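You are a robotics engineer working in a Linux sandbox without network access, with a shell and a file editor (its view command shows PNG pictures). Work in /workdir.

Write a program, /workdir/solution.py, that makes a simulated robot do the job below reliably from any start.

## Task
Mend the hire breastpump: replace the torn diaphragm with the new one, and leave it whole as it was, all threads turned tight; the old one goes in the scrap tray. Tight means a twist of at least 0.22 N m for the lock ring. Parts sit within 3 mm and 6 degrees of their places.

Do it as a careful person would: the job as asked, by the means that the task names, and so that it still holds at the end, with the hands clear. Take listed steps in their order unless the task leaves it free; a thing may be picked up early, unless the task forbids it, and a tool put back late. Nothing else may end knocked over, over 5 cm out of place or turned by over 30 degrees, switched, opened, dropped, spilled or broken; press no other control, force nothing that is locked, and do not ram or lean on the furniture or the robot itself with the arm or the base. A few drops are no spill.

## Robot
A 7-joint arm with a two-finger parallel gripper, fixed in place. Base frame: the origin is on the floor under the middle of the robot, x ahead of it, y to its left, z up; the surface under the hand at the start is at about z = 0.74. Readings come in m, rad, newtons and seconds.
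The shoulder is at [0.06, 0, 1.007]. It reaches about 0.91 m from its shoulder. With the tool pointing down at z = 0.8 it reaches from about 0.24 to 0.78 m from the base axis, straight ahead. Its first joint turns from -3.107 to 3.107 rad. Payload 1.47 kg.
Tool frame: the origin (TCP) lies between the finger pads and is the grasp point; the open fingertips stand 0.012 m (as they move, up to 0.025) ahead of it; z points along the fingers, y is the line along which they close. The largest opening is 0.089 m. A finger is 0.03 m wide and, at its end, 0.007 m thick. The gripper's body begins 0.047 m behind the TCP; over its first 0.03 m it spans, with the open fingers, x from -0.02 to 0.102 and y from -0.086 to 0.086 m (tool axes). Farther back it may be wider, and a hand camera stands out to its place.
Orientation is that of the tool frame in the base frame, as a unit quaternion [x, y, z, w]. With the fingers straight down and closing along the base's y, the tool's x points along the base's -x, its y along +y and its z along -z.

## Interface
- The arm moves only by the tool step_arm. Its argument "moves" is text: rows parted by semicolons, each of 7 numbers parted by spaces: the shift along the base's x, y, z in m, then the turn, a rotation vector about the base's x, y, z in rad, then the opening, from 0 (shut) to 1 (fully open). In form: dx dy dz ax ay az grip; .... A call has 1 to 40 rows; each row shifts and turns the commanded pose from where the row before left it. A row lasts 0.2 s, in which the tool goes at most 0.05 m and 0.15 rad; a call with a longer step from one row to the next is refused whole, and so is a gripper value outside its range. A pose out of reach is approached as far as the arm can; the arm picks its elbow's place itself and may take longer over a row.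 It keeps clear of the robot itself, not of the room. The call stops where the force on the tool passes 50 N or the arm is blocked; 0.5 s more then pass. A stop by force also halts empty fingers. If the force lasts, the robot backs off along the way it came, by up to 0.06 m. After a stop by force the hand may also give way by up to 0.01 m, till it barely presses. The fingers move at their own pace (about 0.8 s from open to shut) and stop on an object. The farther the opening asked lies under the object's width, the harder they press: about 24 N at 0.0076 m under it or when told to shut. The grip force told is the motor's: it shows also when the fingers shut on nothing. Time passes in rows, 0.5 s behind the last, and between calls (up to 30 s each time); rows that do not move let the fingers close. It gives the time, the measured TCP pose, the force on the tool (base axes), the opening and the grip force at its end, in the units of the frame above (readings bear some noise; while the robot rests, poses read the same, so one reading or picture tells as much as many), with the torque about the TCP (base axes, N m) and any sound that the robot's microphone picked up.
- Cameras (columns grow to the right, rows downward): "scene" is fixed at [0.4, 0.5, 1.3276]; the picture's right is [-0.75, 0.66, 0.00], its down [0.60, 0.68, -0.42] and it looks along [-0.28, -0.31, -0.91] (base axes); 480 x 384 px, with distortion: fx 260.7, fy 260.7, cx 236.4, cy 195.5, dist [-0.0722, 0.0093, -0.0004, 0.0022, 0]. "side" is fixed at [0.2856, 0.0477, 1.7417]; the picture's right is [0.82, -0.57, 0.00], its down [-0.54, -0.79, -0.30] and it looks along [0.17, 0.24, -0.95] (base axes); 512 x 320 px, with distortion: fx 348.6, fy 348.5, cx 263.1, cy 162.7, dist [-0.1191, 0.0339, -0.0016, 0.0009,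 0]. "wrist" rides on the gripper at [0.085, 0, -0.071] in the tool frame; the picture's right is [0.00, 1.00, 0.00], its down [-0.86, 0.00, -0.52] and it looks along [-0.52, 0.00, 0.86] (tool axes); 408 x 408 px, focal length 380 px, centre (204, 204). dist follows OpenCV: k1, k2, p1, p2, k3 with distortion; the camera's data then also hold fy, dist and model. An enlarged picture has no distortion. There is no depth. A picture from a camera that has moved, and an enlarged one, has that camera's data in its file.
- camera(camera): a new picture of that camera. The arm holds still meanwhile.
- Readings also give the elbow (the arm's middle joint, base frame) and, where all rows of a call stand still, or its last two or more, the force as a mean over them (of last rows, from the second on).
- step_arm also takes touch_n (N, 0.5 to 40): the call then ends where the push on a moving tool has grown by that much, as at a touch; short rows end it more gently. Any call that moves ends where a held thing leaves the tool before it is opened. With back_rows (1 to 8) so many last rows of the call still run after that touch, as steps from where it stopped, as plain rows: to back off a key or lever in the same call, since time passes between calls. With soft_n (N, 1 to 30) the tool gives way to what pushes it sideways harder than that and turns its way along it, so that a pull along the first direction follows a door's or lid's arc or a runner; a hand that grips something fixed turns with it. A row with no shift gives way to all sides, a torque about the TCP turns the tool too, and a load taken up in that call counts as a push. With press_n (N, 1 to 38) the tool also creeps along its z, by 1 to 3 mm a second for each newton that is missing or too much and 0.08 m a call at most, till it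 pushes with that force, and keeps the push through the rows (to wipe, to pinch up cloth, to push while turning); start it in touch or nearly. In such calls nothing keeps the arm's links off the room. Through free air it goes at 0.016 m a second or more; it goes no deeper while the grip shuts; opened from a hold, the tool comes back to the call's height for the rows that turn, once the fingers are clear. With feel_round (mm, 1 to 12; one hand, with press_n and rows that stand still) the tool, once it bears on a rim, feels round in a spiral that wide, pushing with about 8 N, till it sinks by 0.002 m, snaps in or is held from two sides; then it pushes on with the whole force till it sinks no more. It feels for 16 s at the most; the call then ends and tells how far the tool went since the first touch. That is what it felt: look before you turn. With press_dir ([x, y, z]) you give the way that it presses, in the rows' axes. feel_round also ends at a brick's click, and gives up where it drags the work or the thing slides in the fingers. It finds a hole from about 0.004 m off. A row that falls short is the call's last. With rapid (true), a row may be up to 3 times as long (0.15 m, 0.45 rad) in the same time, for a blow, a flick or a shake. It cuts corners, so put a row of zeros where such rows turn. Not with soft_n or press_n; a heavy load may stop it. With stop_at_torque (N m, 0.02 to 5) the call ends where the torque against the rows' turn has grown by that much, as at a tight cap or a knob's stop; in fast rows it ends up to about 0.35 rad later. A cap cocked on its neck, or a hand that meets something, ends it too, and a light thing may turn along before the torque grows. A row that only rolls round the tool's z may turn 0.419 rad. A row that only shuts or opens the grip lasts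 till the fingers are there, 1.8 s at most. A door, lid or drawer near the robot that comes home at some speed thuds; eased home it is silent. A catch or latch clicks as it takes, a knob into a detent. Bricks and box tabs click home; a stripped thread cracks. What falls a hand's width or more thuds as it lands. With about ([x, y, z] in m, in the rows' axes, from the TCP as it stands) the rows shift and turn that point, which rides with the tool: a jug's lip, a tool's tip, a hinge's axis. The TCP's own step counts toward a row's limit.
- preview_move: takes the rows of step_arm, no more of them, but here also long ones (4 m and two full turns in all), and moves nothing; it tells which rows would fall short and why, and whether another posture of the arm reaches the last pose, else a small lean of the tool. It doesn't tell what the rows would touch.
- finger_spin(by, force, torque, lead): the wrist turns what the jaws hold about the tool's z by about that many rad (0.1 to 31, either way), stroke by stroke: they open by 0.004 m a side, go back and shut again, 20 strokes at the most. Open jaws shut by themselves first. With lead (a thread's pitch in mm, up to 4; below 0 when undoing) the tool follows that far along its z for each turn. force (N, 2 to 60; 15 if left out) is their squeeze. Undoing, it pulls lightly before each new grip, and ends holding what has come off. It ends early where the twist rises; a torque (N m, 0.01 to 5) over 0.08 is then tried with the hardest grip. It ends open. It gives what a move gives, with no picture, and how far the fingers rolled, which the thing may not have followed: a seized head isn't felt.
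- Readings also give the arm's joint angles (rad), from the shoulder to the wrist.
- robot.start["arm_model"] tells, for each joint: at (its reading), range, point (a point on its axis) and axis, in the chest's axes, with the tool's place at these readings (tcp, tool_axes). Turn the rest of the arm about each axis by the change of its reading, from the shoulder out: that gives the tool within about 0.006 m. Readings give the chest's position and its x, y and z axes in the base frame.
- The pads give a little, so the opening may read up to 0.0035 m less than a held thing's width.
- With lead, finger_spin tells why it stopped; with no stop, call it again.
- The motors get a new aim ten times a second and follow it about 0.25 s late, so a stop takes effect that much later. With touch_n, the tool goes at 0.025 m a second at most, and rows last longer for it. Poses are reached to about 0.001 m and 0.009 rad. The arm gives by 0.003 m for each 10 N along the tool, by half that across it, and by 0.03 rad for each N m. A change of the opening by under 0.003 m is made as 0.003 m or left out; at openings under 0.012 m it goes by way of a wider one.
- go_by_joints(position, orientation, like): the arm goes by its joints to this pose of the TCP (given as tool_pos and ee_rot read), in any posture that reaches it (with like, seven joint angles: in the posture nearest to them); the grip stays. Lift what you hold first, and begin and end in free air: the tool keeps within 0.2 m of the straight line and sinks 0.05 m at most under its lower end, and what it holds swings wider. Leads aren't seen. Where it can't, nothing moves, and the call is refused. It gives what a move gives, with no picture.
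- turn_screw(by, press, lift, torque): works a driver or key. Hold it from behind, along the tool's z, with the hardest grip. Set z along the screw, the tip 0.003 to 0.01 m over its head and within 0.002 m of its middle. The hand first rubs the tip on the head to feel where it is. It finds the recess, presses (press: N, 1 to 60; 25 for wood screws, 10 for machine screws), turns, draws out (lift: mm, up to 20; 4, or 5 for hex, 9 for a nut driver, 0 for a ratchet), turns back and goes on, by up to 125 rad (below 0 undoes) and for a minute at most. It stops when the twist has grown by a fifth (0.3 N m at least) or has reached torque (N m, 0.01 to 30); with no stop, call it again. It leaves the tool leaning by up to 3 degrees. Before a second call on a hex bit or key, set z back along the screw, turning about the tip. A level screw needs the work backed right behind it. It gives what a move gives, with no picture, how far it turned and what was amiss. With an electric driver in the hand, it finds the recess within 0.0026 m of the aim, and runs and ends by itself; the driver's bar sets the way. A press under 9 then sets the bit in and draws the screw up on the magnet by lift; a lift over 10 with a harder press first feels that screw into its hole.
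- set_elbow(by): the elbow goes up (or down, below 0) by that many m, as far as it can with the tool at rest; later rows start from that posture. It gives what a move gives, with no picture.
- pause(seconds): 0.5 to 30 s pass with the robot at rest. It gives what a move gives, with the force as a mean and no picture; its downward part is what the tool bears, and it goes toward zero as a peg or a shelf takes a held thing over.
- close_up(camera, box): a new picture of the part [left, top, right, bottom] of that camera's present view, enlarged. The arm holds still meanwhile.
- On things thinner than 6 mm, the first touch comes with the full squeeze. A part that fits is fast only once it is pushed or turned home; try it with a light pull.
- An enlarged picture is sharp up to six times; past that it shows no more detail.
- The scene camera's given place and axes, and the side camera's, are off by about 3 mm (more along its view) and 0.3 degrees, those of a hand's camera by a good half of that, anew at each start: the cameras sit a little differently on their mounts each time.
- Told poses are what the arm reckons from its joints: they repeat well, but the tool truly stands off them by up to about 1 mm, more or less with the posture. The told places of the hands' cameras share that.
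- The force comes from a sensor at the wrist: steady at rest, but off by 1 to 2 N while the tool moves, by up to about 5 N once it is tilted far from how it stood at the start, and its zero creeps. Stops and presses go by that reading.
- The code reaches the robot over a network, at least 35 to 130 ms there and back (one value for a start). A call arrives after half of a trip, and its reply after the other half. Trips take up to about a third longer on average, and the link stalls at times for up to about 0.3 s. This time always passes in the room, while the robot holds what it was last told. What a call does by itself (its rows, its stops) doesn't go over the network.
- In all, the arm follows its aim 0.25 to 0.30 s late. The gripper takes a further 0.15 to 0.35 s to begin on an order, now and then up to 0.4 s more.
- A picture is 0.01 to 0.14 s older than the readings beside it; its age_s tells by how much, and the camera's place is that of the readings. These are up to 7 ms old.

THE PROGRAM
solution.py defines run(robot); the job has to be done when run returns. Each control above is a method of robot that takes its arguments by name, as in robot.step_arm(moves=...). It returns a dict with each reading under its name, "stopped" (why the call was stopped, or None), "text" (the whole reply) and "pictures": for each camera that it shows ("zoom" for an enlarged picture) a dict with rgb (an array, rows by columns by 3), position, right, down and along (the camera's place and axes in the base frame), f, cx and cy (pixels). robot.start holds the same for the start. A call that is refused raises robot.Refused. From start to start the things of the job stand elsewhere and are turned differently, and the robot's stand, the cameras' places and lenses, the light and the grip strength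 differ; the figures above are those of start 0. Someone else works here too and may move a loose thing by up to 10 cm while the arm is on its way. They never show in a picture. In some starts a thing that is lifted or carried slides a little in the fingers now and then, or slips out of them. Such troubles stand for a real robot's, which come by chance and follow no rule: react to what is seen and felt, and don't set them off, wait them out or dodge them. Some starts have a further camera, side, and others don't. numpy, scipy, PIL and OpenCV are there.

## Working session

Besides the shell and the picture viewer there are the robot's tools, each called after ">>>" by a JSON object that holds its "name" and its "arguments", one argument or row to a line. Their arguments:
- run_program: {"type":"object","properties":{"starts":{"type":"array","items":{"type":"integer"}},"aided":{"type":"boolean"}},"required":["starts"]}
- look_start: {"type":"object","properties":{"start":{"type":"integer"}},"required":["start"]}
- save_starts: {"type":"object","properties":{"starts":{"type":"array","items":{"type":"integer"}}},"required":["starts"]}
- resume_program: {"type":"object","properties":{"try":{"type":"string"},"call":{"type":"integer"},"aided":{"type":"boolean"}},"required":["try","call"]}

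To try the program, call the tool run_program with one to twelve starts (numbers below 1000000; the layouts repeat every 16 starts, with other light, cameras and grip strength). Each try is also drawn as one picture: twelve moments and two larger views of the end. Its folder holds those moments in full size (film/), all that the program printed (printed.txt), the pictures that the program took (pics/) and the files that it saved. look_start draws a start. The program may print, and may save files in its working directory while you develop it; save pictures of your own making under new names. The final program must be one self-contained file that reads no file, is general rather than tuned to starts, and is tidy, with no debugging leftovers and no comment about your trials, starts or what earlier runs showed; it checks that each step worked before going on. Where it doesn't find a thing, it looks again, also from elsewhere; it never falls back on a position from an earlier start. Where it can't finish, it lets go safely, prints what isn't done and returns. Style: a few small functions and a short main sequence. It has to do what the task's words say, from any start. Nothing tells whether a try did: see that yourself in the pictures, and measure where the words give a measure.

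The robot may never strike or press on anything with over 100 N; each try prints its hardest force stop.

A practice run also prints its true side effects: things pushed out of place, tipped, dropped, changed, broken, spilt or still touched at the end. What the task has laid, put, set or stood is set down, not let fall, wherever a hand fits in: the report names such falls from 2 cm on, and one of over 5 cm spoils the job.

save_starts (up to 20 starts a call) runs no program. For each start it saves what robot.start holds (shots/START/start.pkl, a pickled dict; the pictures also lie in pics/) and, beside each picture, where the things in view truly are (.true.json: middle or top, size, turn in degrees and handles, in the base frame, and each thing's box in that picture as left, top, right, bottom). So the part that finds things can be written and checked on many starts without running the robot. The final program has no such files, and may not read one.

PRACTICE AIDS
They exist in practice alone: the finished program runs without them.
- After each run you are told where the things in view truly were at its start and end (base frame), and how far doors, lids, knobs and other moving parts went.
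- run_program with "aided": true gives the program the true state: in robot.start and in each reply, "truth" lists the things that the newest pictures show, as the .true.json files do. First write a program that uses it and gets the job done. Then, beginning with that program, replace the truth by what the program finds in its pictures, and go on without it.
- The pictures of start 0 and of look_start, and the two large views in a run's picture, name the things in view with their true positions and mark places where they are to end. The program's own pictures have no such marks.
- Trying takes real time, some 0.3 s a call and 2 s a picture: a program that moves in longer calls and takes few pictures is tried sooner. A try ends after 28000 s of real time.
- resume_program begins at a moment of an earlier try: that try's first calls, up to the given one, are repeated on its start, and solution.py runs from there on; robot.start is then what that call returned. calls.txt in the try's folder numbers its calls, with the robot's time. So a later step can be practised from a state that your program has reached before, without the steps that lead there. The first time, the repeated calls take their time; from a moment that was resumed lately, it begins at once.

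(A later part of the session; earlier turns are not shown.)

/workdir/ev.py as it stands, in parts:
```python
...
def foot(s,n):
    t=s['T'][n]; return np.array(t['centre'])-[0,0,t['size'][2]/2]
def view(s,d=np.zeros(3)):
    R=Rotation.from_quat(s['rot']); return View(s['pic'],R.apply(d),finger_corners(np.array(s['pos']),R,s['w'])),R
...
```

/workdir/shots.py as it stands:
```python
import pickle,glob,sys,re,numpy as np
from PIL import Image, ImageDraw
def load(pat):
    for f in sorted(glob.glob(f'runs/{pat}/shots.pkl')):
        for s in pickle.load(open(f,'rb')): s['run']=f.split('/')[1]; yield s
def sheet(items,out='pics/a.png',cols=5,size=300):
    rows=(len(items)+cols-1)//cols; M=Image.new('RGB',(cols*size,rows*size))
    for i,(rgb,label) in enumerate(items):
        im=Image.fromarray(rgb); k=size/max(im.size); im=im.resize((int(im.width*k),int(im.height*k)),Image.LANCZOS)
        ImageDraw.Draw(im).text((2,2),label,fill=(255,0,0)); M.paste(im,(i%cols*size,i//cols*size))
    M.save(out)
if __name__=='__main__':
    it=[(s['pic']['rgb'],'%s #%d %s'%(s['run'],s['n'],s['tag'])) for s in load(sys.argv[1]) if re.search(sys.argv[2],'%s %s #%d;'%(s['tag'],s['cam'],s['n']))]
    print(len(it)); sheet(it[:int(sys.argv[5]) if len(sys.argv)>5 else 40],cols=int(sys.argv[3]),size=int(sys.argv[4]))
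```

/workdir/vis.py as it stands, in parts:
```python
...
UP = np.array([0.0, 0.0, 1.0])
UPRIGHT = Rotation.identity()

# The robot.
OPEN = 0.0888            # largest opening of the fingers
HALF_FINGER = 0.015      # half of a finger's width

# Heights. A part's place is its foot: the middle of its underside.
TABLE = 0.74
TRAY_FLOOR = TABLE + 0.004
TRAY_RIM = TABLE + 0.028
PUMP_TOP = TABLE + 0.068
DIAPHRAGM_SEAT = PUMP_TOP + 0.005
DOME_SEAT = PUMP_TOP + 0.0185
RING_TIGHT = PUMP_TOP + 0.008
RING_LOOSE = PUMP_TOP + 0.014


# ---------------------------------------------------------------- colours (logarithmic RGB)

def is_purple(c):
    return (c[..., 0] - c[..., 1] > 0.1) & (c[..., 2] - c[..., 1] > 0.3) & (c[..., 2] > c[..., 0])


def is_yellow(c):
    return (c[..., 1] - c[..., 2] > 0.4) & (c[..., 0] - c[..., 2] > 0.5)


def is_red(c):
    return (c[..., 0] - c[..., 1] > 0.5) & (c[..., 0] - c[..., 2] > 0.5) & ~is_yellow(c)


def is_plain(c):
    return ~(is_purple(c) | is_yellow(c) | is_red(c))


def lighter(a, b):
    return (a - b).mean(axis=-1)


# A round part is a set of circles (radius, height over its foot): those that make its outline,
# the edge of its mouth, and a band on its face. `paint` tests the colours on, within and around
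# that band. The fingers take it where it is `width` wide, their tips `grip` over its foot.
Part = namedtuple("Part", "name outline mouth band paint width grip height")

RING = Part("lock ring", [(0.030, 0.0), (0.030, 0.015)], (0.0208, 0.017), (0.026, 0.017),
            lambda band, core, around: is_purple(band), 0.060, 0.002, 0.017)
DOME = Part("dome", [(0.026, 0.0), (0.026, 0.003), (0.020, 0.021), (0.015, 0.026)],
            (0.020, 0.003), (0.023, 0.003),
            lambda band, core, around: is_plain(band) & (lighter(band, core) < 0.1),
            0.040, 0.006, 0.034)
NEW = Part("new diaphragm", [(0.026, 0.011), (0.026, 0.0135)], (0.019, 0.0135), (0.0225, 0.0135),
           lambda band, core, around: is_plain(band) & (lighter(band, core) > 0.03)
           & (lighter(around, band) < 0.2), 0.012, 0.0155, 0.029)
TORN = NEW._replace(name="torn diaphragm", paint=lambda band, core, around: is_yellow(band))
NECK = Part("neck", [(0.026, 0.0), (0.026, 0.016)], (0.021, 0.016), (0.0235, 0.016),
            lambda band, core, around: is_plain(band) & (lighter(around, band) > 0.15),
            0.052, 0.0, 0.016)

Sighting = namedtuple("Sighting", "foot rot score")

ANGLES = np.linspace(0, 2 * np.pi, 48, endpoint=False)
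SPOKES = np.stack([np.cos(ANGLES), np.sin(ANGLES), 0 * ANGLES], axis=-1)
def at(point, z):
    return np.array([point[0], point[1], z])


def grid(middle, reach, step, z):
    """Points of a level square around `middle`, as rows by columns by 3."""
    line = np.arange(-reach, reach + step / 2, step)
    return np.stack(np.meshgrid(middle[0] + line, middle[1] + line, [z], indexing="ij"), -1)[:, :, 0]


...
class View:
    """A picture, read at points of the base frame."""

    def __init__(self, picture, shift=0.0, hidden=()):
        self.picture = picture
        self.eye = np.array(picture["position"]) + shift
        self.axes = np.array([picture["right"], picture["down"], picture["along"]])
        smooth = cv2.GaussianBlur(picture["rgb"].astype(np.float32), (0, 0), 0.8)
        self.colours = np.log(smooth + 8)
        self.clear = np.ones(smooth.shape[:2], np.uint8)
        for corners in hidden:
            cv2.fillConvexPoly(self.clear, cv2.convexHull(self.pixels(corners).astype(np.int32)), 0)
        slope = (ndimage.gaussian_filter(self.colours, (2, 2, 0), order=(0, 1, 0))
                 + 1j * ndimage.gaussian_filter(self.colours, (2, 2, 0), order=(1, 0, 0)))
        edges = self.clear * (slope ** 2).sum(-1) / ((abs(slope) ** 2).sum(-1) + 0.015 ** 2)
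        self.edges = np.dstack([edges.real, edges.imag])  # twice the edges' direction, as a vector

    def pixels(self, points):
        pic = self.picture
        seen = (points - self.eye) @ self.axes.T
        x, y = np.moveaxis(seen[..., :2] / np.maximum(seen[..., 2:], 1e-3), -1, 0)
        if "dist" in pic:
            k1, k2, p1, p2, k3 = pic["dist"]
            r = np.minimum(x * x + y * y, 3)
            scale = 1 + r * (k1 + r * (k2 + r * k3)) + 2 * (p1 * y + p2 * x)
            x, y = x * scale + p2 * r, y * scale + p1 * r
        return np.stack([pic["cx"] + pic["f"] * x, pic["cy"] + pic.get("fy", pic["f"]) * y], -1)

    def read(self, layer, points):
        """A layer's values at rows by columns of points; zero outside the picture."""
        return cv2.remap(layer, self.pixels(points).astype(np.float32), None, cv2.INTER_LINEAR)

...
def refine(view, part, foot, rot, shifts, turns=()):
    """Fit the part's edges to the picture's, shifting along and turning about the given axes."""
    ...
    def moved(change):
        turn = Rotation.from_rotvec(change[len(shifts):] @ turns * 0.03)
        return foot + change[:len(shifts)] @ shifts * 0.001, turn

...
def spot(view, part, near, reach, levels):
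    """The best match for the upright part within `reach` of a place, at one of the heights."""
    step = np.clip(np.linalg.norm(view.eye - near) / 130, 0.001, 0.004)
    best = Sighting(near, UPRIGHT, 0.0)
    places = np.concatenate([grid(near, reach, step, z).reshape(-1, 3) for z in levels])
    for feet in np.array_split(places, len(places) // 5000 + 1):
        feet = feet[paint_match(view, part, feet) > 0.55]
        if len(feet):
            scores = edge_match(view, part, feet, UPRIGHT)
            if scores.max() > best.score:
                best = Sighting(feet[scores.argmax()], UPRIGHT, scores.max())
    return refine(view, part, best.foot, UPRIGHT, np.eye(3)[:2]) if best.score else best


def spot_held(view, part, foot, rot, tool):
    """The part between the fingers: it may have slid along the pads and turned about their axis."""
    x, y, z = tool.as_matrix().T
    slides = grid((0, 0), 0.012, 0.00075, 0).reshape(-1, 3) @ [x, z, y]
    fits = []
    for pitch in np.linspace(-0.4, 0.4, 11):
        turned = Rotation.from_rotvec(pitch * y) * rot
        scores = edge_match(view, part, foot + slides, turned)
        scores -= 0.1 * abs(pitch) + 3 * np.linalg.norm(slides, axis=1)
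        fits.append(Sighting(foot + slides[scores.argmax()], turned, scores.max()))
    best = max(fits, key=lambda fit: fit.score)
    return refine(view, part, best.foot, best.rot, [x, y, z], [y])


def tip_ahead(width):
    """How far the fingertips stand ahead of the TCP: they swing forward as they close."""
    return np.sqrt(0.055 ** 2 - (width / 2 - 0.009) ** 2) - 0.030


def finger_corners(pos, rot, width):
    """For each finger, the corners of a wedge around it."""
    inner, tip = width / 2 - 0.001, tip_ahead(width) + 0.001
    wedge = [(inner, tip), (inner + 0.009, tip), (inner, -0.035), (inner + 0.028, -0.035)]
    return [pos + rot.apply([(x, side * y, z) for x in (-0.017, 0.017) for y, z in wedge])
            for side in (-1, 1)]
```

View /workdir/pics/a.png

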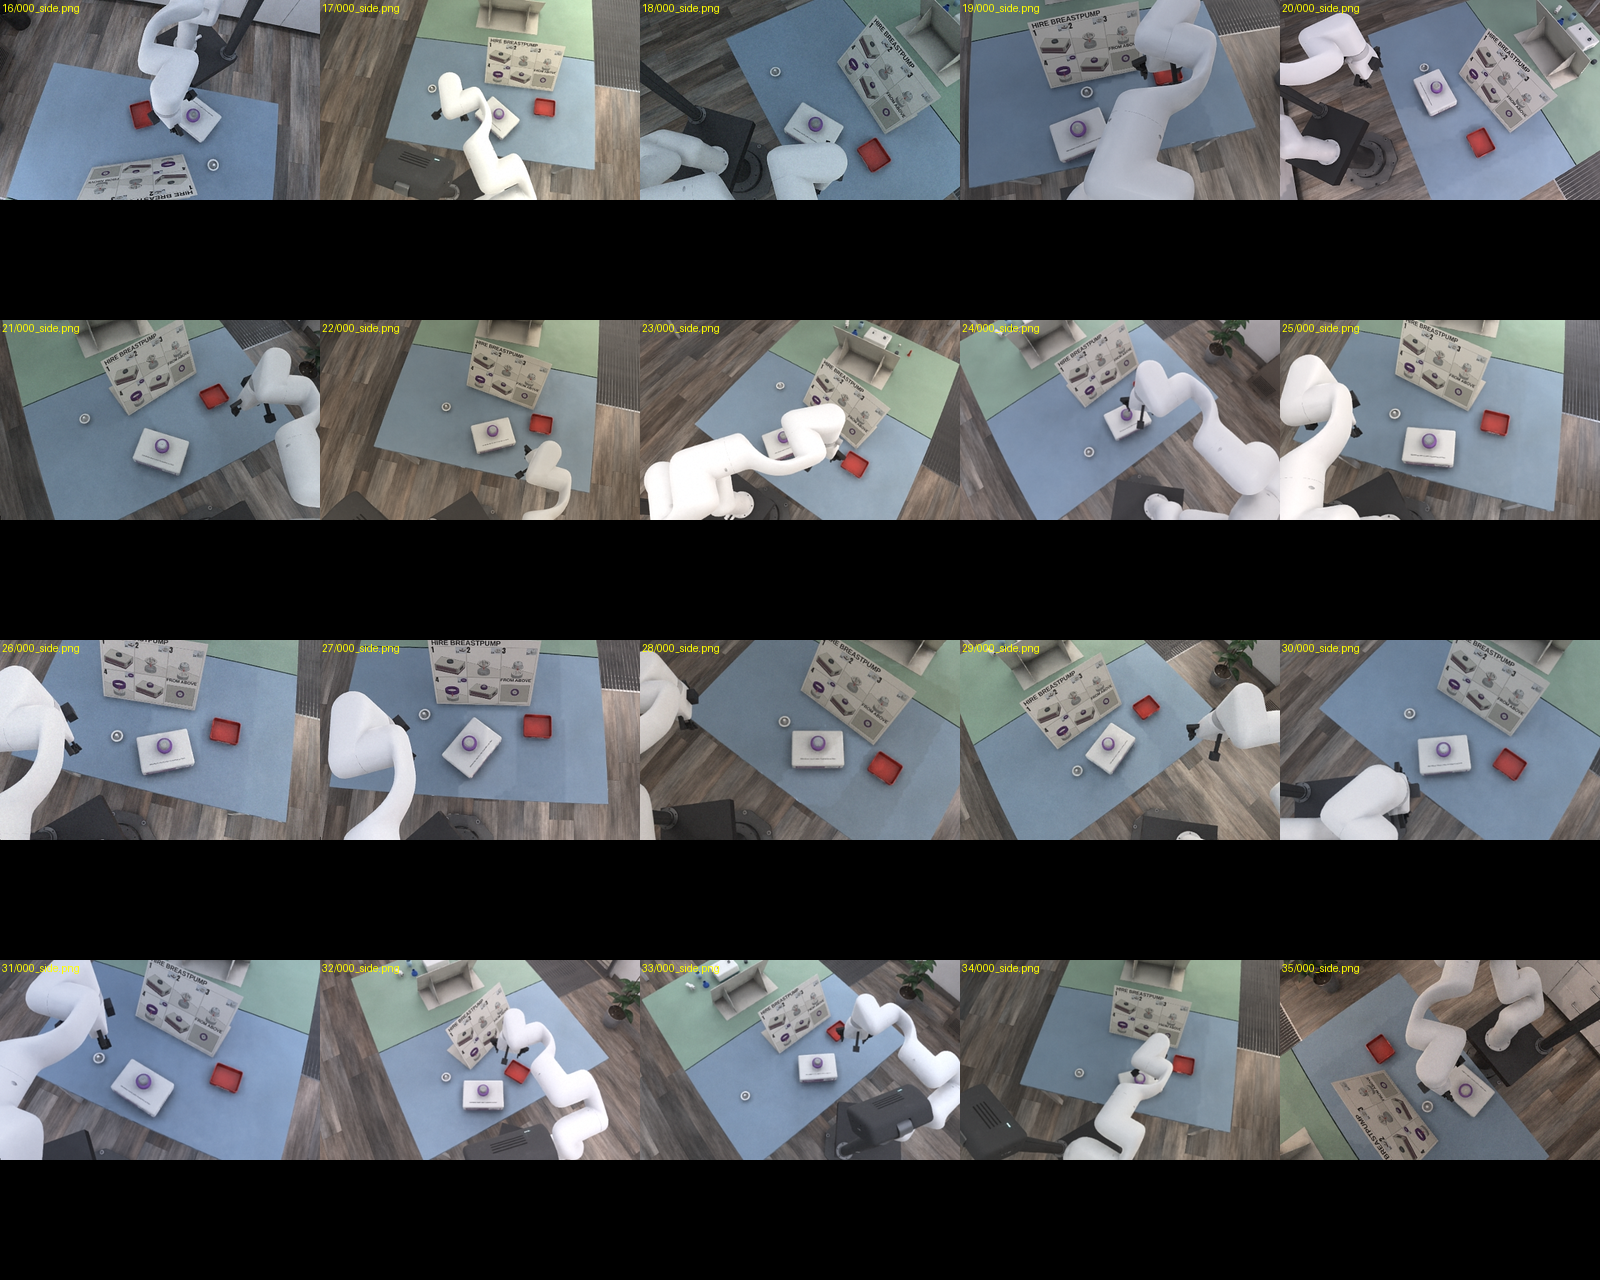

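```bash
cd /workdir && nproc && cat > t2.py <<'E'
from vis import *
import pickle,json,sys,time
from multiprocessing import Pool
K=int(sys.argv[1])
def up(p):
    q=dict(p); q['rgb']=cv2.resize(p['rgb'],None,fx=K,fy=K,interpolation=cv2.INTER_CUBIC)
    for k in('f','fy'): q[k]=p[k]*K
    for k in('cx','cy'): q[k]=(p[k]+.5)*K-.5
    return q
def f(i):
    s=pickle.load(open(f'shots/{i}/start.pkl','rb')); T={t['name']:t for j in(i%16,i%16+16) for c in('scene','side') for t in json.load(open(f'shots/{j}/pics/000_{c}.true.json'))['things']}
    o=[]
    for c in('scene','side'):
        v=View(up(s['pictures'][c]))
        for part,z in((RING,RING_TIGHT),(NEW,TABLE)):
            g=spot(v,part,np.array([.06,0,z]),0.95,[z]); o.append((np.linalg.norm(g.foot[:2]-T[part.name]['centre'][:2])*1000,g.score))
    return o
t=time.time(); R=np.array(Pool(4).map(f,range(36))); print(time.time()-t)
for k,n in enumerate(['scene ring','scene new','side ring','side new']):
    ok=R[:,k,0]<25; print(n,ok.sum(),'err',R[ok,k,0].max().round(),'scores',np.sort(R[ok,k,1]).round(2)[[0,1,2,3,10,-1]],'bad',[(int(i),float(R[i,k,1].round(2))) for i in np.where(~ok)[0]])
E
python3 t2.py 1; python3 t2.py 3
```

```text
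2
31.668501615524292
scene ring 33 err 23.0 scores [0.33 0.33 0.41 0.51 0.59 0.92] bad [(5, 0.0), (30, 0.0), (32, 0.0)]
scene new 28 err 9.0 scores [0.73 0.76 0.77 0.83 0.9  0.97] bad [(3, 0.63), (5, 0.71), (7, 0.71), (8, 0.74), (13, 0.76), (19, 0.72), (29, 0.84), (35, 0.76)]
side ring 26 err 6.0 scores [0.47 0.49 0.58 0.6  0.73 0.96] bad [(2, 0.0), (4, 0.0), (5, 0.0), (9, 0.0), (10, 0.0), (17, 0.0), (22, 0.0), (23, 0.0), (33, 0.0), (34, 0.0)]
41.922075510025024
scene ring 33 err 13.0 scores [0.61 0.63 0.64 0.66 0.7  0.97] bad [(8, 0.72), (30, 0.0), (32, 0.0)]
scene new 36 err 16.0 scores [0.76 0.77 0.85 0.88 0.97 0.99] bad []
side ring 31 err 9.0 scores [0.69 0.74 0.79 0.8  0.91 0.98] bad [(2, 0.0), (10, 0.0), (17, 0.0), (22, 0.0), (23, 0.0)]
side new 35 err 9.0 scores [0.89 0.93 0.96 0.96 0.97 0.99] bad [(1, 0.52)]Traceback (most recent call last):
  File "/workdir/t2.py", line 20, in <module>
    ok=R[:,k,0]<25; print(n,ok.sum(),'err',R[ok,k,0].max().round(),'scores',np.sort(R[ok,k,1]).round(2)[[0,1,2,3,10,-1]],'bad',[(int(i),float(R[i,k,1].round(2))) for i in np.where(~ok)[0]])
                                                                            ~~~~~~~~~~~~~~~~~~~~~~~~~~~^^^^^^^^^^^^^^^^^
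IndexError: index 10 is out of bounds for axis 0 with size 9
```

```bash
cd /workdir && cat > t3.py <<'E'
from vis import *
import pickle,json,sys,time
np.set_printoptions(precision=2,suppress=True,linewidth=150)
A=[];
for i in range(36):
    s=pickle.load(open(f'shots/{i}/start.pkl','rb')); T={t['name']:t for j in(i%16,i%16+16) for c in('scene','side') for t in json.load(open(f'shots/{j}/pics/000_{c}.true.json'))['things']}
    for c in('scene','side'):
        v=View(s['pictures'][c]); o=[]
        for n,r,z in(('lock ring',.026,.833),('lock ring',.05,.808),('new diaphragm',.05,.74),('scrap tray',.02,.75)):
            col=np.median(v.read(v.colours,(at(T[n]['centre'],z)+r*SPOKES)[None])[0],0); o.append([col[2]-col[0],(col[0]+col[2])/2-col[1],col.mean()])
        A.append(o)
        if (i,c) in((30,'scene'),(32,'scene'),(2,'side'),(10,'side'),(17,'side'),(22,'side')): print(i,c,np.array(o).ravel())
A=np.array(A)
for k,n in enumerate(['ring','pump','table','tray']): print(n,*np.percentile(A[:,k],[0,3,10,50,90,100],axis=0).T)
print(*np.percentile(A[:,2]-A[:,1],[0,3,10,50,90,100],axis=0).T)
import shots,ev,collections
B=collections.defaultdict(list)
for s in shots.load('01[23]*'):
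    if s['cam']!='wrist' or not s['tag'].startswith(('look','placed')): continue
    v,_=ev.view(s); n=[k for k in ev.P if s['tag'].endswith(k)][0]; t=ev.foot(s,n)
    if s['T'][n]['tilt']>2: continue
    for nm,(r,h) in((n,ev.P[n].band),('ground',(.05,(.808 if t[2]>.8 else .74)-t[2]))):
        if nm=='ground' and .743<t[2]<.8: continue
        col=np.median(v.read(v.colours,(t+h*UP+r*SPOKES)[None])[0],0); B[nm,t[2]>.8].append([col[2]-col[0],(col[0]+col[2])/2-col[1],col.mean()])
for k,b in B.items(): print(k[0],int(k[1]),*np.percentile(b,[0,10,50,90,100],axis=0).T)
E
python3 t3.py
```

```text
Traceback (most recent call last):
  File "/workdir/t3.py", line 10, in <module>
    col=np.median(v.read(v.colours,(at(T[n]['centre'],z)+r*SPOKES)[None])[0],0); o.append([col[2]-col[0],(col[0]+col[2])/2-col[1],col.mean()])
                                       ~^^^
KeyError: 'scrap tray'
```

```bash
cd /workdir && sed -i "s/            col=np.median(v.read(v.colours,(at(T\[n\]\['centre'\],z)/            col=np.median(v.read(v.colours,(at(T[n]['centre'] if n in T else T['scrap']['top'],z)/" t3.py && python3 t3.py
```

```text
2 side [ 0.06  0.2   4.72 -0.04  0.01  5.19  0.22  0.    4.85 -0.98  0.4   4.45]
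10 side [ 0.1   0.12  5.19  0.02  0.01  5.45  0.27  0.    5.1  -0.79  0.37  4.77]
17 side [ 0.05  0.21  4.94 -0.07 -0.02  5.44  0.17 -0.03  5.01 -0.93  0.35  4.78]
22 side [ 0.01  0.25  4.73 -0.1  -0.01  5.23  0.15 -0.03  4.84 -1.    0.36  4.52]
30 scene [ 0.41  0.16  4.86  0.27 -0.04  5.37  0.54 -0.05  5.08 -0.77  0.4   4.54]
32 scene [-0.04  0.34  5.02 -0.17  0.04  5.46  0.08  0.04  5.13 -1.17  0.48  4.63]
ring [-0.05 -0.02  0.05  0.15  0.24  0.41] [0.03 0.1  0.17 0.27 0.36 0.41] [4.18 4.53 4.59 4.78 4.99 5.19]
pump [-0.17 -0.1  -0.06  0.02  0.08  0.27] [-0.04 -0.02 -0.01  0.01  0.03  0.04] [4.66 4.97 5.08 5.25 5.4  5.56]
table [0.04 0.14 0.18 0.27 0.37 0.54] [-0.05 -0.03 -0.02 -0.    0.02  0.04] [4.32 4.59 4.69 4.88 5.08 5.38]
tray [-1.17 -1.13 -1.06 -0.92 -0.77  0.06] [0.01 0.14 0.36 0.4  0.45 0.48] [3.8  4.11 4.3  4.52 4.71 5.5 ]
[0.01 0.24 0.24 0.26 0.28 0.35] [-0.02 -0.02 -0.02 -0.01 -0.01  0.03] [-0.46 -0.43 -0.42 -0.37 -0.33  0.15]
lock ring 1 [0.09 0.13 0.19 0.24 0.48] [0.41 0.42 0.45 0.48 0.52] [4.4  4.47 4.64 4.71 5.14]
ground 1 [-0.11 -0.07 -0.01  0.05  0.25] [-0.02 -0.01 -0.    0.02  0.03] [4.92 5.02 5.15 5.32 5.57]
lock ring 0 [0.08 0.14 0.2  0.25 0.46] [0.36 0.4  0.46 0.49 0.53] [4.24 4.38 4.58 4.77 5.13]
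ground 0 [0.13 0.19 0.24 0.31 0.53] [-0.03 -0.02 -0.01  0.01  0.02] [4.46 4.56 4.71 4.91 5.2 ]
pump dome 1 [-0.16 -0.15 -0.06  0.08  0.29] [-0.07 -0.03 -0.01  0.01  0.01] [4.79 4.84 5.02 5.16 5.57]
pump dome 0 [-0.25 -0.06  0.08  0.14  0.31] [-0.05 -0.03 -0.01  0.01  0.02] [4.78 4.85 4.98 5.09 5.57]
torn diaphragm 1 [-0.86 -0.81 -0.77 -0.7  -0.69] [-0.23 -0.22 -0.2  -0.19 -0.18] [4.6  4.64 4.74 4.83 4.89]
torn diaphragm 0 [-0.84 -0.78 -0.19  0.11  0.14] [-0.23 -0.22 -0.05 -0.01  0.05] [4.57 4.63 4.87 5.09 5.51]
new diaphragm 0 [-0.09 -0.04  0.03  0.06  0.3 ] [-0.02 -0.01 -0.    0.01  0.02] [4.88 4.96 5.13 5.32 5.57]
new diaphragm 1 [-0.1  -0.05 -0.01  0.05  0.25] [-0.02 -0.01 -0.    0.01  0.03] [5.07 5.09 5.17 5.36 5.57]
```

```bash
cd /workdir && python3 - <<'E'
s=open('vis.py').read()
a=s.index('# ---------------------------------------------------------------- colours'); b=s.index('def is_plain')
s=s[:a]+'''# ---------------------------------------------------------------- colours (logarithmic RGB)

def blue(c):
    return c[..., 2] - c[..., 0]


def magenta(c):
    return (c[..., 0] + c[..., 2]) / 2 - c[..., 1]


def is_purple(c):
    return (magenta(c) > 0.11) & (blue(c) > -0.35)


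def is_yellow(c):
    return (magenta(c) < -0.1) & (blue(c) < -0.35)


def is_red(c):
    return (magenta(c) > 0.16) & (blue(c) < -0.4)


'''+s[b:]
s=s.replace('''# The robot.
OPEN''','''# The robot.
SHOULDER = np.array([0.06, 0.0, 1.007])
FINGERS_DOWN = Rotation.from_quat([0, 1, 0, 0])
OPEN''')
s=s.replace('''RING_LOOSE = PUMP_TOP + 0.014
''','''RING_LOOSE = PUMP_TOP + 0.014
CARRY_HEIGHT = PUMP_TOP + 0.10     # of the TCP: a held part clears the closed pump
SURVEY_HEIGHT = TABLE + 0.34       # of the TCP: the hand clears the standing leaflet
''')
s=s.replace('''        self.picture = picture
        self.eye''','''        self.picture, self.zoom = picture, zoom
        self.eye''').replace("hidden=()):","hidden=(), zoom=1):")
s=s.replace('''        smooth = cv2.GaussianBlur(picture["rgb"].astype(np.float32), (0, 0), 0.8)
''','''        large = cv2.resize(picture["rgb"], None, fx=zoom, fy=zoom, interpolation=cv2.INTER_CUBIC)
        smooth = cv2.GaussianBlur(large.astype(np.float32), (0, 0), 0.8)
''')
s=s.replace('''        return np.stack([pic["cx"] + pic["f"] * x, pic["cy"] + pic.get("fy", pic["f"]) * y], -1)
''','''        pixels = np.stack([pic["cx"] + pic["f"] * x, pic["cy"] + pic.get("fy", pic["f"]) * y], -1)
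        return (pixels + 0.5) * self.zoom - 0.5
''')
s=s.replace('''def spot_held(''','''def spot_tray(view, near, reach):
    """The middle of the red patch that best fills a tray's outline, if all of it is in view."""
    cells = grid(near, reach + 0.08, 0.004, TRAY_RIM - 0.004)
    colours = view.read(view.colours, cells)
    patches, count = ndimage.label(ndimage.binary_closing(is_red(colours), iterations=2))
    best = Sighting(near, UPRIGHT, 0.0)
    for label in range(1, count + 1):
        patch = cells[patches == label][:, :2].astype(np.float32)
        middle, sides, _ = cv2.minAreaRect(patch)
        score = 1 - abs(np.sort(sides) / (0.10, 0.12) - 1).sum()
        if score > best.score:
            best = Sighting(at(middle, TABLE), UPRIGHT, score)
    return best


def bare_table(view, cells):
    """Which of these cells show the bare top: it is the bluest large area among them."""
    colours = view.read(view.colours, cells)
    untinted = (colours[..., 0] > 2) & (abs(magenta(colours)) < 0.09)
    if not untinted.any():
        return untinted
    top = untinted & (blue(colours) > np.percentile(blue(colours)[untinted], 85) - 0.13)
    return top & (lighter(colours, np.median(colours[top], axis=0)) > -0.7)


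def spot_held(''')
s=s.replace('''their tips `grip` over its foot.
Part = namedtuple("Part", "name outline mouth band paint width grip height")''','''their tips `grip` over its foot.
# A match counts from the score `sure` on.
Part = namedtuple("Part", "name sure outline mouth band paint width grip height", defaults=[0] * 7)''')
s=s.replace('Part("lock ring",','Part("lock ring", 0.5,').replace('Part("dome",','Part("dome", 0.33,').replace('Part("new diaphragm",','Part("new diaphragm", 0.6,').replace('Part("neck",','Part("neck", 0.5,')
s=s.replace('''
Sighting = namedtuple''','''TRAY = Part("scrap tray", 0.5, width=0.15)

Sighting = namedtuple''')
s=s.replace('''at one of the heights."""
''','''at one of the heights."""
    if part is TRAY:
        return spot_tray(view, near, reach)
''')
open('vis.py','w').write(s)
E
cat > mot.py <<'E'


# ---------------------------------------------------------------- moving

class Failed(Exception):
    """The job can't go on."""


class Dropped(Exception):
    """The part is no longer between the fingers."""


def azimuth(place):
    return np.arctan2(place[1] - SHOULDER[1], place[0] - SHOULDER[0])


def apart(a, b):
    """Level distance."""
    return np.linalg.norm((a - b)[..., :2], axis=-1)


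def outward(angle, radius, z):
    return at(SHOULDER[:2] + radius * np.array([np.cos(angle), np.sin(angle)]), z)


def lean_for(place):
    """The least outward lean of the fingers that keeps the wrist within easy reach."""
    leans = np.arange(0, 0.9, 0.02)
    out = apart(place, SHOULDER) - 0.247 * np.sin(leans) - 0.076 * np.cos(leans)
    up = CARRY_HEIGHT - SHOULDER[2] + 0.247 * np.cos(leans) - 0.076 * np.sin(leans)
    return leans[np.argmin(np.maximum(np.hypot(out, up), 0.63))]


def attitude(place, lean=0.0, roll=0.0):
    """The tool over a place. With no roll its camera is on the side away from the robot."""
    return Rotation.from_euler("ZYZ", [azimuth(place), -lean, np.pi - roll]) * FINGERS_DOWN


class Arm:
    """The robot's controls, with its latest readings and the pose it was last told."""

    def __init__(self, robot):
        self.robot = robot
        self.opening = OPEN
        self.holding = False
        self.camera_shift = np.zeros(3)
        self.aim = np.zeros(3)
        self.read(robot.start)

    def read(self, reply):
        self.pos, self.rot = np.array(reply["tool_pos"]), Rotation.from_quat(reply["ee_rot"])
        self.width, self.force = reply["gripper_width"], np.array(reply["contact_force"])
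        self.joints = reply["joint angles"]
        if reply["stopped"] or np.linalg.norm(self.pos - self.aim) > 0.004:
            self.aim, self.aim_rot = self.pos, self.rot
        if self.holding and ("left the tool" in reply["text"] or self.width < self.opening + 0.003):
            self.holding = False
            raise Dropped
        return reply

    def step(self, pos, rot=None, stride=0.025, **options):
        """Go straight to a pose; tells whether something stopped the move."""
        rot = self.aim_rot if rot is None else rot
        shift, turn = pos - self.aim, (rot * self.aim_rot.inv()).as_rotvec()
        count = min(40, int(max(np.linalg.norm(shift) / stride, np.linalg.norm(turn) / 0.12)) + 1)
        row = " ".join(f"{x:.6f}" for x in [*shift / count, *turn / count, self.opening / OPEN])
        self.aim, self.aim_rot = pos, rot
        return self.read(self.robot.step_arm(moves=";".join([row] * count), **options))["stopped"]

    def go(self, pos, rot=None, stride=0.025):
        """A move through free air, which has to arrive."""
        stopped = self.step(pos, rot, stride)
        if stopped or np.linalg.norm(self.pos - pos) > 0.01:
            raise Failed(stopped or f"the arm doesn't reach {pos.round(2)}")

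    def feel_down(self, pos):
        """Sink towards a place until something is touched; tells whether it was."""
        return bool(self.step(pos, stride=0.0025, touch_n=4))

    def rise(self, z):
        if self.aim[2] < z - 0.002:
            self.go(at(self.aim, z), stride=0.012)

    def travel(self, pos, rot):
        """Go to a pose over the tops of the things on the table."""
        if apart(pos, self.aim) > 0.05:
            self.rise(CARRY_HEIGHT)
            if pos[2] < CARRY_HEIGHT:
                self.go(at(pos, CARRY_HEIGHT), rot)
        self.go(pos, rot)

    def set_fingers(self, opening):
        self.opening, self.holding = min(opening, OPEN), False
        self.step(self.aim)

    def spin(self, by, torque, lead):
        reply = self.read(self.robot.finger_spin(by=by, force=30, torque=torque, lead=lead))
        self.aim, self.aim_rot = self.pos, self.rot
        return reply["stopped"] or ""

    def view(self):
        picture = self.robot.camera(camera="wrist")["pictures"]["wrist"]
        return View(picture, self.rot.apply(self.camera_shift),
                    finger_corners(self.pos, self.rot, self.width))

    def view_close(self, place, rot):
        """A near view of a place, past whatever the fingers hold."""
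        self.travel(place + 0.015 * UP - rot.apply([0.03, 0, 0.08]), rot)
        return self.view()

    def view_from_above(self, place):
        """A wide view, looking straight down."""
        lean = 0.55
        if self.aim[2] < SURVEY_HEIGHT - 0.01:
            self.rise(CARRY_HEIGHT)
            self.step(outward(azimuth(self.aim), min(apart(self.aim, SHOULDER), 0.62), SURVEY_HEIGHT))
        self.aim = outward(azimuth(place), np.clip(apart(place, SHOULDER) - 0.04, 0.38, 0.72), SURVEY_HEIGHT)
        self.aim_rot = attitude(place, lean)
        self.read(self.robot.go_by_joints(
            position=self.aim.tolist(), orientation=self.aim_rot.as_quat().tolist(),
            like=[azimuth(place), 0, 0, 1.9, 0, 1.3, 0]))
        return self.view()


# ---------------------------------------------------------------- finding

class Bench:
    """Finds the things, and keeps where each was last seen and where the table is bare."""

    def __init__(self, arm):
        self.arm = arm
        self.places = {}
        self.wide_views = []

    def views_all_round(self):
        robot = self.arm.robot
        for camera in sorted(set(robot.start["pictures"]) - {"wrist"}):
            yield View(robot.camera(camera=camera)["pictures"][camera], zoom=3)
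        for radius, angles in ((0.45, np.linspace(-1.4, 1.4, 5)), (0.75, np.linspace(1.4, -1.4, 8))):
            for angle in angles:
                yield self.arm.view_from_above(outward(angle, radius, TABLE))

    def confirm(self, part, place, levels):
        """Look for the part around a place, from above."""
        self.wide_views.append(self.arm.view_from_above(place))
        seen = spot(self.wide_views[-1], part, place, 0.2, levels)
        if seen.score > part.sure:
            self.places[part] = seen.foot
        return seen.score > part.sure

    def search(self, part, levels):
        """Find the part where it was last seen, or else anywhere in reach."""
        if part in self.places and self.confirm(part, self.places[part], levels):
            return
        for view in self.views_all_round():
            self.wide_views.append(view)
            seen = spot(view, part, at(SHOULDER, TABLE), 0.95, levels)
            if seen.score > part.sure and self.confirm(part, seen.foot, levels):
                return
        raise Failed(f"the {part.name} is nowhere to be seen")

    def measure(self, part, view):
        """Update the part's place from a near view; tells how far off it was."""
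        place = self.places[part]
        seen = spot(view, part, place, 0.05, [place[2]])
        if seen.score < part.sure:
            return np.inf
        self.places[part] = seen.foot
        return apart(seen.foot, place)

    def locate(self, part, lean=0.0):
        """Go and measure the part's place from near by, following it if it has been moved."""
        for _ in range(5):
            place = self.places[part]
            off = self.measure(part, self.arm.view_close(place, self.approach(part, place, lean)))
            if off < 0.015:
                return self.places[part]
            if off == np.inf:
                self.search(part, [place[2]])
        raise Failed(f"the {part.name} can't be made out")

    def calibrate(self):
        """Find how the hand's camera sits on its mount, by seeing the ring from opposite sides."""
        ring = self.locate(RING)
        rows, feet = [], []
        for roll in (-1.5, 1.5):
            view = self.arm.view_close(ring, attitude(ring, roll=roll))
            seen = spot(view, RING, ring, 0.02, [RING_TIGHT])
            feet.append(refine(view, RING, seen.foot, UPRIGHT, np.eye(3)).foot - RING_TIGHT * UP)
            rows.append(np.hstack([-self.arm.rot.as_matrix(), np.eye(3)[:, :2]]))
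        solution = np.linalg.lstsq(np.vstack(rows), np.concatenate(feet), rcond=None)[0]
        self.arm.camera_shift += solution[:3]

    def room(self, points, part):
        """How far points of the table are from its edge and from every thing but this part."""
        cells = grid(self.places[NECK], 0.6, 0.01, TABLE)
        bare = np.any([bare_table(view, cells) for view in self.wide_views], axis=0)
        depth = ndimage.distance_transform_edt(bare) - ndimage.distance_transform_edt(~bare)
        index = np.moveaxis((points - cells[0, 0])[..., :2], -1, 0) / 0.01
        room = [0.01 * ndimage.map_coordinates(depth, index, order=1, mode="nearest")]
        room += [apart(points, place) - (0.13 if other is NECK else other.width / 2)
                 for other, place in self.places.items() if other is not part]
        return np.min(room, axis=0)

    def approach(self, part, place, lean=0.0):
        """The tool's attitude at a place that leaves most room for its fingers and camera."""
        lean = max(lean, lean_for(place))
        if lean > 0 or place[2] > PUMP_TOP or part in (NECK, TRAY):
            return attitude(place, lean)
        side = part.width / 2 + 0.035
        rolls = np.linspace(-2.4, 2.4, 13)
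        hand = [attitude(place, roll=roll).apply([(0, side, 0), (0, -side, 0), (0.09, 0, 0)])
                for roll in rolls]
        lack = np.maximum(0.03 - self.room(place + hand, part), 0)
        return attitude(place, roll=rolls[np.argmin(lack ** 2 @ [1, 1, 0.3] + 2e-5 * abs(rolls))])

    def free_spot(self, part):
        """A bare place on the table near the pump, in easy reach."""
        neck = self.places[NECK]
        cells = grid(neck, 0.5, 0.01, TABLE).reshape(-1, 3)
        cost = (apart(cells, neck) + 10 * np.maximum(0.08 - self.room(cells, part), 0)
                + 5 * np.maximum(abs(apart(cells, SHOULDER) - 0.48) - 0.1, 0))
        return cells[cost.argmin()]


# ---------------------------------------------------------------- handling

def grasp(bench, part, lean):
    """Close the fingers on the part; gives its foot and attitude in the tool's frame."""
    arm = bench.arm
    for _ in range(5):
        arm.set_fingers(part.width + 0.024)
        foot = bench.locate(part, lean)
        rot = bench.approach(part, foot, lean)
        corner = HALF_FINGER * min(1, 2 * rot.apply([1, 0, 0])[2])
        hold = part.grip * UP - rot.apply([-corner, 0, tip_ahead(part.width)])
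        arm.go(foot + hold + 0.045 * UP, rot)
        arm.robot.pause(seconds=0.7)
        if bench.measure(part, arm.view()) > 0.003:
            continue
        foot = bench.places[part]
        arm.go(foot + hold + 0.025 * UP)
        if not arm.step(foot + hold, stride=0.004, touch_n=6):
            arm.set_fingers(part.width - 0.009)
            if abs(arm.width - part.width) < 0.004:
                arm.holding = True
                return arm.rot.inv().apply(foot - arm.pos) * [1, 0, 1], rot.inv()
            arm.set_fingers(part.width + 0.024)
        arm.rise(CARRY_HEIGHT)
    raise Failed(f"the fingers get no hold of the {part.name}")


def unscrew(bench):
    for _ in range(3):
        if "come off" in bench.arm.spin(by=-22, torque=1.0, lead=-3):
            return
    raise Failed("the lock ring doesn't come off")


def peel(bench):
    """Lift the gripped dome off the torn diaphragm, which tends to cling to it: pushed sideways,
    the diaphragm's cup binds in the neck and stays behind."""
    arm = bench.arm
    seat, neck = arm.aim, bench.places[DOME]
    for turn in range(12):
        side = 0.005 * SPOKES[turn * 18 % len(SPOKES)]
        arm.step(seat + side, stride=0.002)
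        arm.step(seat + side + 0.003 * UP, stride=0.0005)
        arm.step(seat + 0.007 * UP, stride=0.002)
        view = arm.view()
        down, up = (spot(view, TORN, neck, 0.002, [DIAPHRAGM_SEAT + lift]).score for lift in (0, 0.007))
        if down > up:
            return
        arm.step(seat, stride=0.002)
    raise Failed("the torn diaphragm sticks to the dome")


def lower(arm, part, hold, goal, rot):
    """Bring the held part's foot down to the goal; tells whether it stands there."""
    foot, _ = hold
    arm.go(goal + 0.04 * UP - rot.apply(foot), rot)
    pos = goal - rot.apply(foot)
    touched = arm.feel_down(pos - 0.008 * UP)
    if touched and arm.pos[2] > pos[2] + 0.004:
        arm.step(arm.aim, press_n=8, feel_round=3)
        arm.aim = arm.pos
    return touched and abs(arm.pos[2] - pos[2]) < 0.004


def check_hold(arm, part, hold):
    """The part's pose in the tool's frame, taken anew from a picture if it has slid."""
    foot, rot = hold
    seen = spot_held(arm.view(), part, arm.pos + arm.rot.apply(foot), arm.rot * rot, arm.rot)
    slid = arm.rot.inv().apply(seen.foot - arm.pos) * [1, 0, 1]
    if seen.score > 0.2 and np.linalg.norm(slid - foot) > 0.002:
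        return slid, rot
    return hold


def set_down(bench, part, hold, base, z):
    """Carry the held part to its base, or to a free spot of the table, and let go of it there."""
    arm = bench.arm
    lean = np.arcsin(hold[1].apply(UP)[0]).round(2)
    for _ in range(4):
        arm.rise(CARRY_HEIGHT)
        if base:
            goal = at(bench.locate(base, lean), z)
            rot = attitude(goal, max(lean, lean_for(goal)))
        else:
            goal = bench.free_spot(part)
            rot = bench.approach(part, goal, lean)
            arm.view_close(goal, rot)
        hold = check_hold(arm, part, hold)
        if lower(arm, part, hold, goal, rot):
            arm.set_fingers(part.width + 0.02)
            bench.places[part] = goal
            arm.rise(arm.aim[2] + 0.045)
            return goal
    raise Failed(f"the {part.name} doesn't go into its place")


def move(bench, part, base=None, z=TABLE, loosen=None):
    """Take a part to its base, or to a free spot of the table, and see that it stands there."""
    arm = bench.arm
    for _ in range(5):
        try:
            hold = grasp(bench, part, lean_for(bench.places[base]) if base else 0.0)
            if loosen and bench.places[part][2] > PUMP_TOP:
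                loosen(bench)
            goal = set_down(bench, part, hold, base, z)
        except Dropped:
            bench.places[part] = at(arm.pos, TABLE)
            arm.set_fingers(OPEN)
            bench.search(part, [TABLE, PUMP_TOP])
            continue
        if apart(bench.locate(part), goal) < (0.002 if z > PUMP_TOP else 0.02) or not base:
            return
    raise Failed(f"the {part.name} doesn't stay in its place")


def survey(bench):
    bench.search(NEW, [TABLE])
    bench.search(TRAY, [TABLE])
    bench.search(RING, [RING_TIGHT])
    bench.calibrate()
    ring = bench.locate(RING)
    bench.places.update({NECK: at(ring, PUMP_TOP), TORN: at(ring, DIAPHRAGM_SEAT), DOME: at(ring, DOME_SEAT)})


def tighten(bench):
    arm = bench.arm
    ring = bench.places[RING]
    arm.go(at(ring, CARRY_HEIGHT - 0.02), attitude(ring))
    arm.step(ring + (RING.grip + tip_ahead(RING.width)) * UP, stride=0.004, touch_n=6)
    for _ in range(3):
        if "rose to the torque" in arm.spin(by=25, torque=0.35, lead=3):
            break
    arm.set_fingers(OPEN)
    arm.rise(CARRY_HEIGHT)
    bench.places[RING] = at(ring, RING_TIGHT)
    bench.locate(RING)


def run(robot):
    arm = Arm(robot)
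    bench = Bench(arm)
    steps = [
        ("find the things", lambda: survey(bench)),
        ("take off the lock ring", lambda: move(bench, RING, loosen=unscrew)),
        ("take off the dome", lambda: move(bench, DOME, loosen=peel)),
        ("scrap the torn diaphragm", lambda: move(bench, TORN, TRAY, TRAY_FLOOR)),
        ("seat the new diaphragm", lambda: move(bench, NEW, NECK, DIAPHRAGM_SEAT)),
        ("put the dome back", lambda: move(bench, DOME, NEW, DOME_SEAT)),
        ("put the lock ring back", lambda: move(bench, RING, DOME, RING_LOOSE)),
        ("tighten the lock ring", lambda: tighten(bench)),
    ]
    for number, (_, step) in enumerate(steps):
        try:
            step()
        except (Failed, robot.Refused) as trouble:
            print(f"Stopped: {trouble}. Not done:", ", ".join(name for name, _ in steps[number:]))
            return
    print("The pump is mended.")
E
cat > trace.py <<'E'

# ---- development tracing
_SPY=[None]
def _foot(n):
    T=_SPY[0].T; t=T.get({'dome':'pump dome','neck':'hire breastpump'}.get(n,n))
    if t is None: return np.full(3,np.nan)
    if n=='neck': y=np.radians(t['yaw']); return at(np.array(t['centre'])+0.012*np.array([-np.sin(y),np.cos(y),0]),PUMP_TOP)
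    return np.array(t['centre'])-[0,0,t['size'][2]/2]
def _see(f):
    def g(view,part,*a,**k):
        r=f(view,part,*a,**k); s=_SPY[0]; e=(r.foot-_foot(part.name))*1000
        s.log.append('    > %s %s %.2f %s tilt%.0f'%(f.__name__,part.name,r.score,'err%s'%e.round(1) if np.isfinite(e[0]) else r.foot.round(4),np.degrees(np.arccos(min(1,r.rot.apply(UP)[2])))))
        s.shots[-1]['tag']+='%s %s %.2f;'%(f.__name__,part.name,r.score); s.shots[-1]['shift']=view.eye-view.picture['position']; s.shots[-1].setdefault('seen',[]).append((f.__name__,part.name,r.foot,r.rot.as_quat(),r.score))
        return r
    return g
def _call(f):
    def g(*a,**k):
        _SPY[0].log.append('## %s %s'%(f.__name__,' '.join(x.name for x in a if isinstance(x,Part)))); return f(*a,**k)
    return g
for _n in ('spot','spot_held','spot_fallen'):
    if _n in globals(): globals()[_n]=_see(globals()[_n])
for _n in ('grasp','unscrew','peel','lower','set_down','tighten','let_go','recover','turn_over'):
    if _n in globals(): globals()[_n]=_call(globals()[_n])
_run2=_run
def _run(spy): _SPY[0]=spy; _run2(spy)
E
cat > mk <<'E'
#!/bin/bash
# mk [extra.py] : dev build ; mk final : clean build
if [ "$1" = final ]; then cat vis.py mot.py > solution.py; else cat vis.py mot.py $1 spy.py trace.py > solution.py; fi; python3 -c "import solution"
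E
mv trace.py trc.py; sed -i 's/trace.py/trc.py/' mk; chmod +x mk; ./mk
```

```text
(no output)
```

>>> {"name": "run_program", "arguments": {
  "starts": [3,4],
  "aided": true
}}

```text
start 3: the program crashed; ended at 0 s after 0 calls; force stops 0; side effects: none; picture: runs/018_start3/film.png
truly, at the start (base frame, m): hire breastpump middle [0.345, 0.097, 0.782], turned -80.0 degrees; new diaphragm middle [0.532, 0.05, 0.754], turned -98.0 degrees; pump dome middle [0.357, 0.099, 0.843], turned -80.0 degrees; lock ring middle [0.357, 0.099, 0.824], turned -80.0 degrees; torn diaphragm middle [0.357, 0.099, 0.827], turned -80.0 degrees; scrap top [0.55, -0.31, 0.744], turned -90.0 degrees; scrap tray middle [0.55, -0.31, 0.754], turned -90.0 degrees; leaflet middle [0.687, -0.005, 0.873], turned -89.0 degrees
truly, at the end (base frame, m): hire breastpump middle [0.345, 0.097, 0.782], turned -80.0 degrees; new diaphragm middle [0.532, 0.05, 0.754], turned -98.0 degrees; pump dome middle [0.357, 0.099, 0.843], turned -80.0 degrees; lock ring middle [0.357, 0.099, 0.824], turned -80.0 degrees; torn diaphragm middle [0.357, 0.099, 0.827], turned -80.0 degrees; scrap top [0.55, -0.31, 0.744], turned -90.0 degrees; scrap tray middle [0.55, -0.31, 0.754], turned -90.0 degrees; leaflet middle [0.687, -0.005, 0.873], turned -89.0 degrees
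Traceback (most recent call last):
  File "solution.py", line 682, in run
    try: _run(spy)
         ~~~~^^^^^
  File "solution.py", line 709, in _run
    def _run(spy): _SPY[0]=spy; _run2(spy)
                                ~~~~~^^^^^
  File "solution.py", line 647, in run
    step()
    ~~~~^^
  File "solution.py", line 636, in <lambda>
    ("find the things", lambda: survey(bench)),
                                ~~~~~~^^^^^^^
  File "solution.py", line 610, in survey
    bench.search(NEW, [TABLE])
    ~~~~~~~~~~~~^^^^^^^^^^^^^^
  File "solution.py", line 421, in search
    if part in self.places and self.confirm(part, self.places[part], levels):
       ^^^^^^^^^^^^^^^^^^^
TypeError: unhashable type: 'list'

start 4: the program crashed; ended at 0 s after 0 calls; force stops 0; side effects: none; picture: runs/018_start4/film.png
truly, at the start (base frame, m): hire breastpump middle [0.451, 0.474, 0.782], turned -43.0 degrees; new diaphragm middle [0.334, 0.605, 0.754], turned 147.0 degrees; pump dome middle [0.459, 0.482, 0.843], turned -43.0 degrees; lock ring middle [0.459, 0.483, 0.824], turned -43.0 degrees; torn diaphragm middle [0.459, 0.483, 0.827], turned -43.0 degrees; scrap top [0.75, 0.311, 0.744], turned -45.0 degrees; scrap tray middle [0.75, 0.311, 0.754], turned -45.0 degrees
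truly, at the end (base frame, m): hire breastpump middle [0.451, 0.474, 0.782], turned -43.0 degrees; new diaphragm middle [0.334, 0.605, 0.754], turned 147.0 degrees; pump dome middle [0.459, 0.482, 0.843], turned -43.0 degrees; lock ring middle [0.459, 0.483, 0.824], turned -43.0 degrees; torn diaphragm middle [0.459, 0.483, 0.827], turned -43.0 degrees; scrap top [0.75, 0.311, 0.744], turned -45.0 degrees; scrap tray middle [0.75, 0.311, 0.754], turned -45.0 degrees
Traceback (most recent call last):
  File "solution.py", line 682, in run
    try: _run(spy)
         ~~~~^^^^^
  File "solution.py", line 709, in _run
    def _run(spy): _SPY[0]=spy; _run2(spy)
                                ~~~~~^^^^^
  File "solution.py", line 647, in run
    step()
    ~~~~^^
  File "solution.py", line 636, in <lambda>
    ("find the things", lambda: survey(bench)),
                                ~~~~~~^^^^^^^
  File "solution.py", line 610, in survey
    bench.search(NEW, [TABLE])
    ~~~~~~~~~~~~^^^^^^^^^^^^^^
  File "solution.py", line 421, in search
    if part in self.places and self.confirm(part, self.places[part], levels):
       ^^^^^^^^^^^^^^^^^^^
TypeError: unhashable type: 'list'
```

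```bash
cd /workdir && sed -i -E '/^(RING|DOME|NEW|NECK) = Part/{s/\[\(/((/;s/\)\]/))/}' vis.py && grep -n "= Part(" vis.py && ./mk
```

```text
68:RING = Part("lock ring", 0.5, ((0.030, 0.0), (0.030, 0.015)), (0.0208, 0.017), (0.026, 0.017),
70:DOME = Part("dome", 0.33, ((0.026, 0.0), (0.026, 0.003), (0.020, 0.021), (0.015, 0.026)),
74:NEW = Part("new diaphragm", 0.6, ((0.026, 0.011), (0.026, 0.0135)), (0.019, 0.0135), (0.0225, 0.0135),
78:NECK = Part("neck", 0.5, ((0.026, 0.0), (0.026, 0.016)), (0.021, 0.016), (0.0235, 0.016),
81:TRAY = Part("scrap tray", 0.5, width=0.15)
```

>>> {"name": "run_program", "arguments": {
  "starts": [3],
  "aided": true
}}

```text
start 3: the program ran to its end; ended at 203 s after 109 calls; force stops 0; side effects: hp dome is still touched; picture: runs/019_start3/film.png
truly, at the start (base frame, m): hire breastpump middle [0.345, 0.097, 0.782], turned -80.0 degrees; new diaphragm middle [0.532, 0.05, 0.754], turned -98.0 degrees; pump dome middle [0.357, 0.099, 0.843], turned -80.0 degrees; lock ring middle [0.357, 0.099, 0.824], turned -80.0 degrees; torn diaphragm middle [0.357, 0.099, 0.827], turned -80.0 degrees; scrap top [0.55, -0.31, 0.744], turned -90.0 degrees; scrap tray middle [0.55, -0.31, 0.754], turned -90.0 degrees; leaflet middle [0.687, -0.005, 0.873], turned -89.0 degrees
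truly, at the end (base frame, m): hire breastpump middle [0.346, 0.096, 0.782], turned -80.0 degrees; new diaphragm middle [0.532, 0.05, 0.754], turned -98.0 degrees; pump dome middle [0.361, 0.102, 0.853], turned -82.0 degrees; lock ring middle [0.358, 0.31, 0.748], turned 127.0 degrees; torn diaphragm middle [0.362, 0.102, 0.837], turned -82.0 degrees; scrap top [0.55, -0.31, 0.744], turned -90.0 degrees; leaflet middle [0.687, -0.005, 0.873], turned -89.0 degrees
Stopped: the torn diaphragm sticks to the dome. Not done: take off the dome, scrap the torn diaphragm, seat the new diaphragm, put the dome back, put the lock ring back, tighten the lock ring
```

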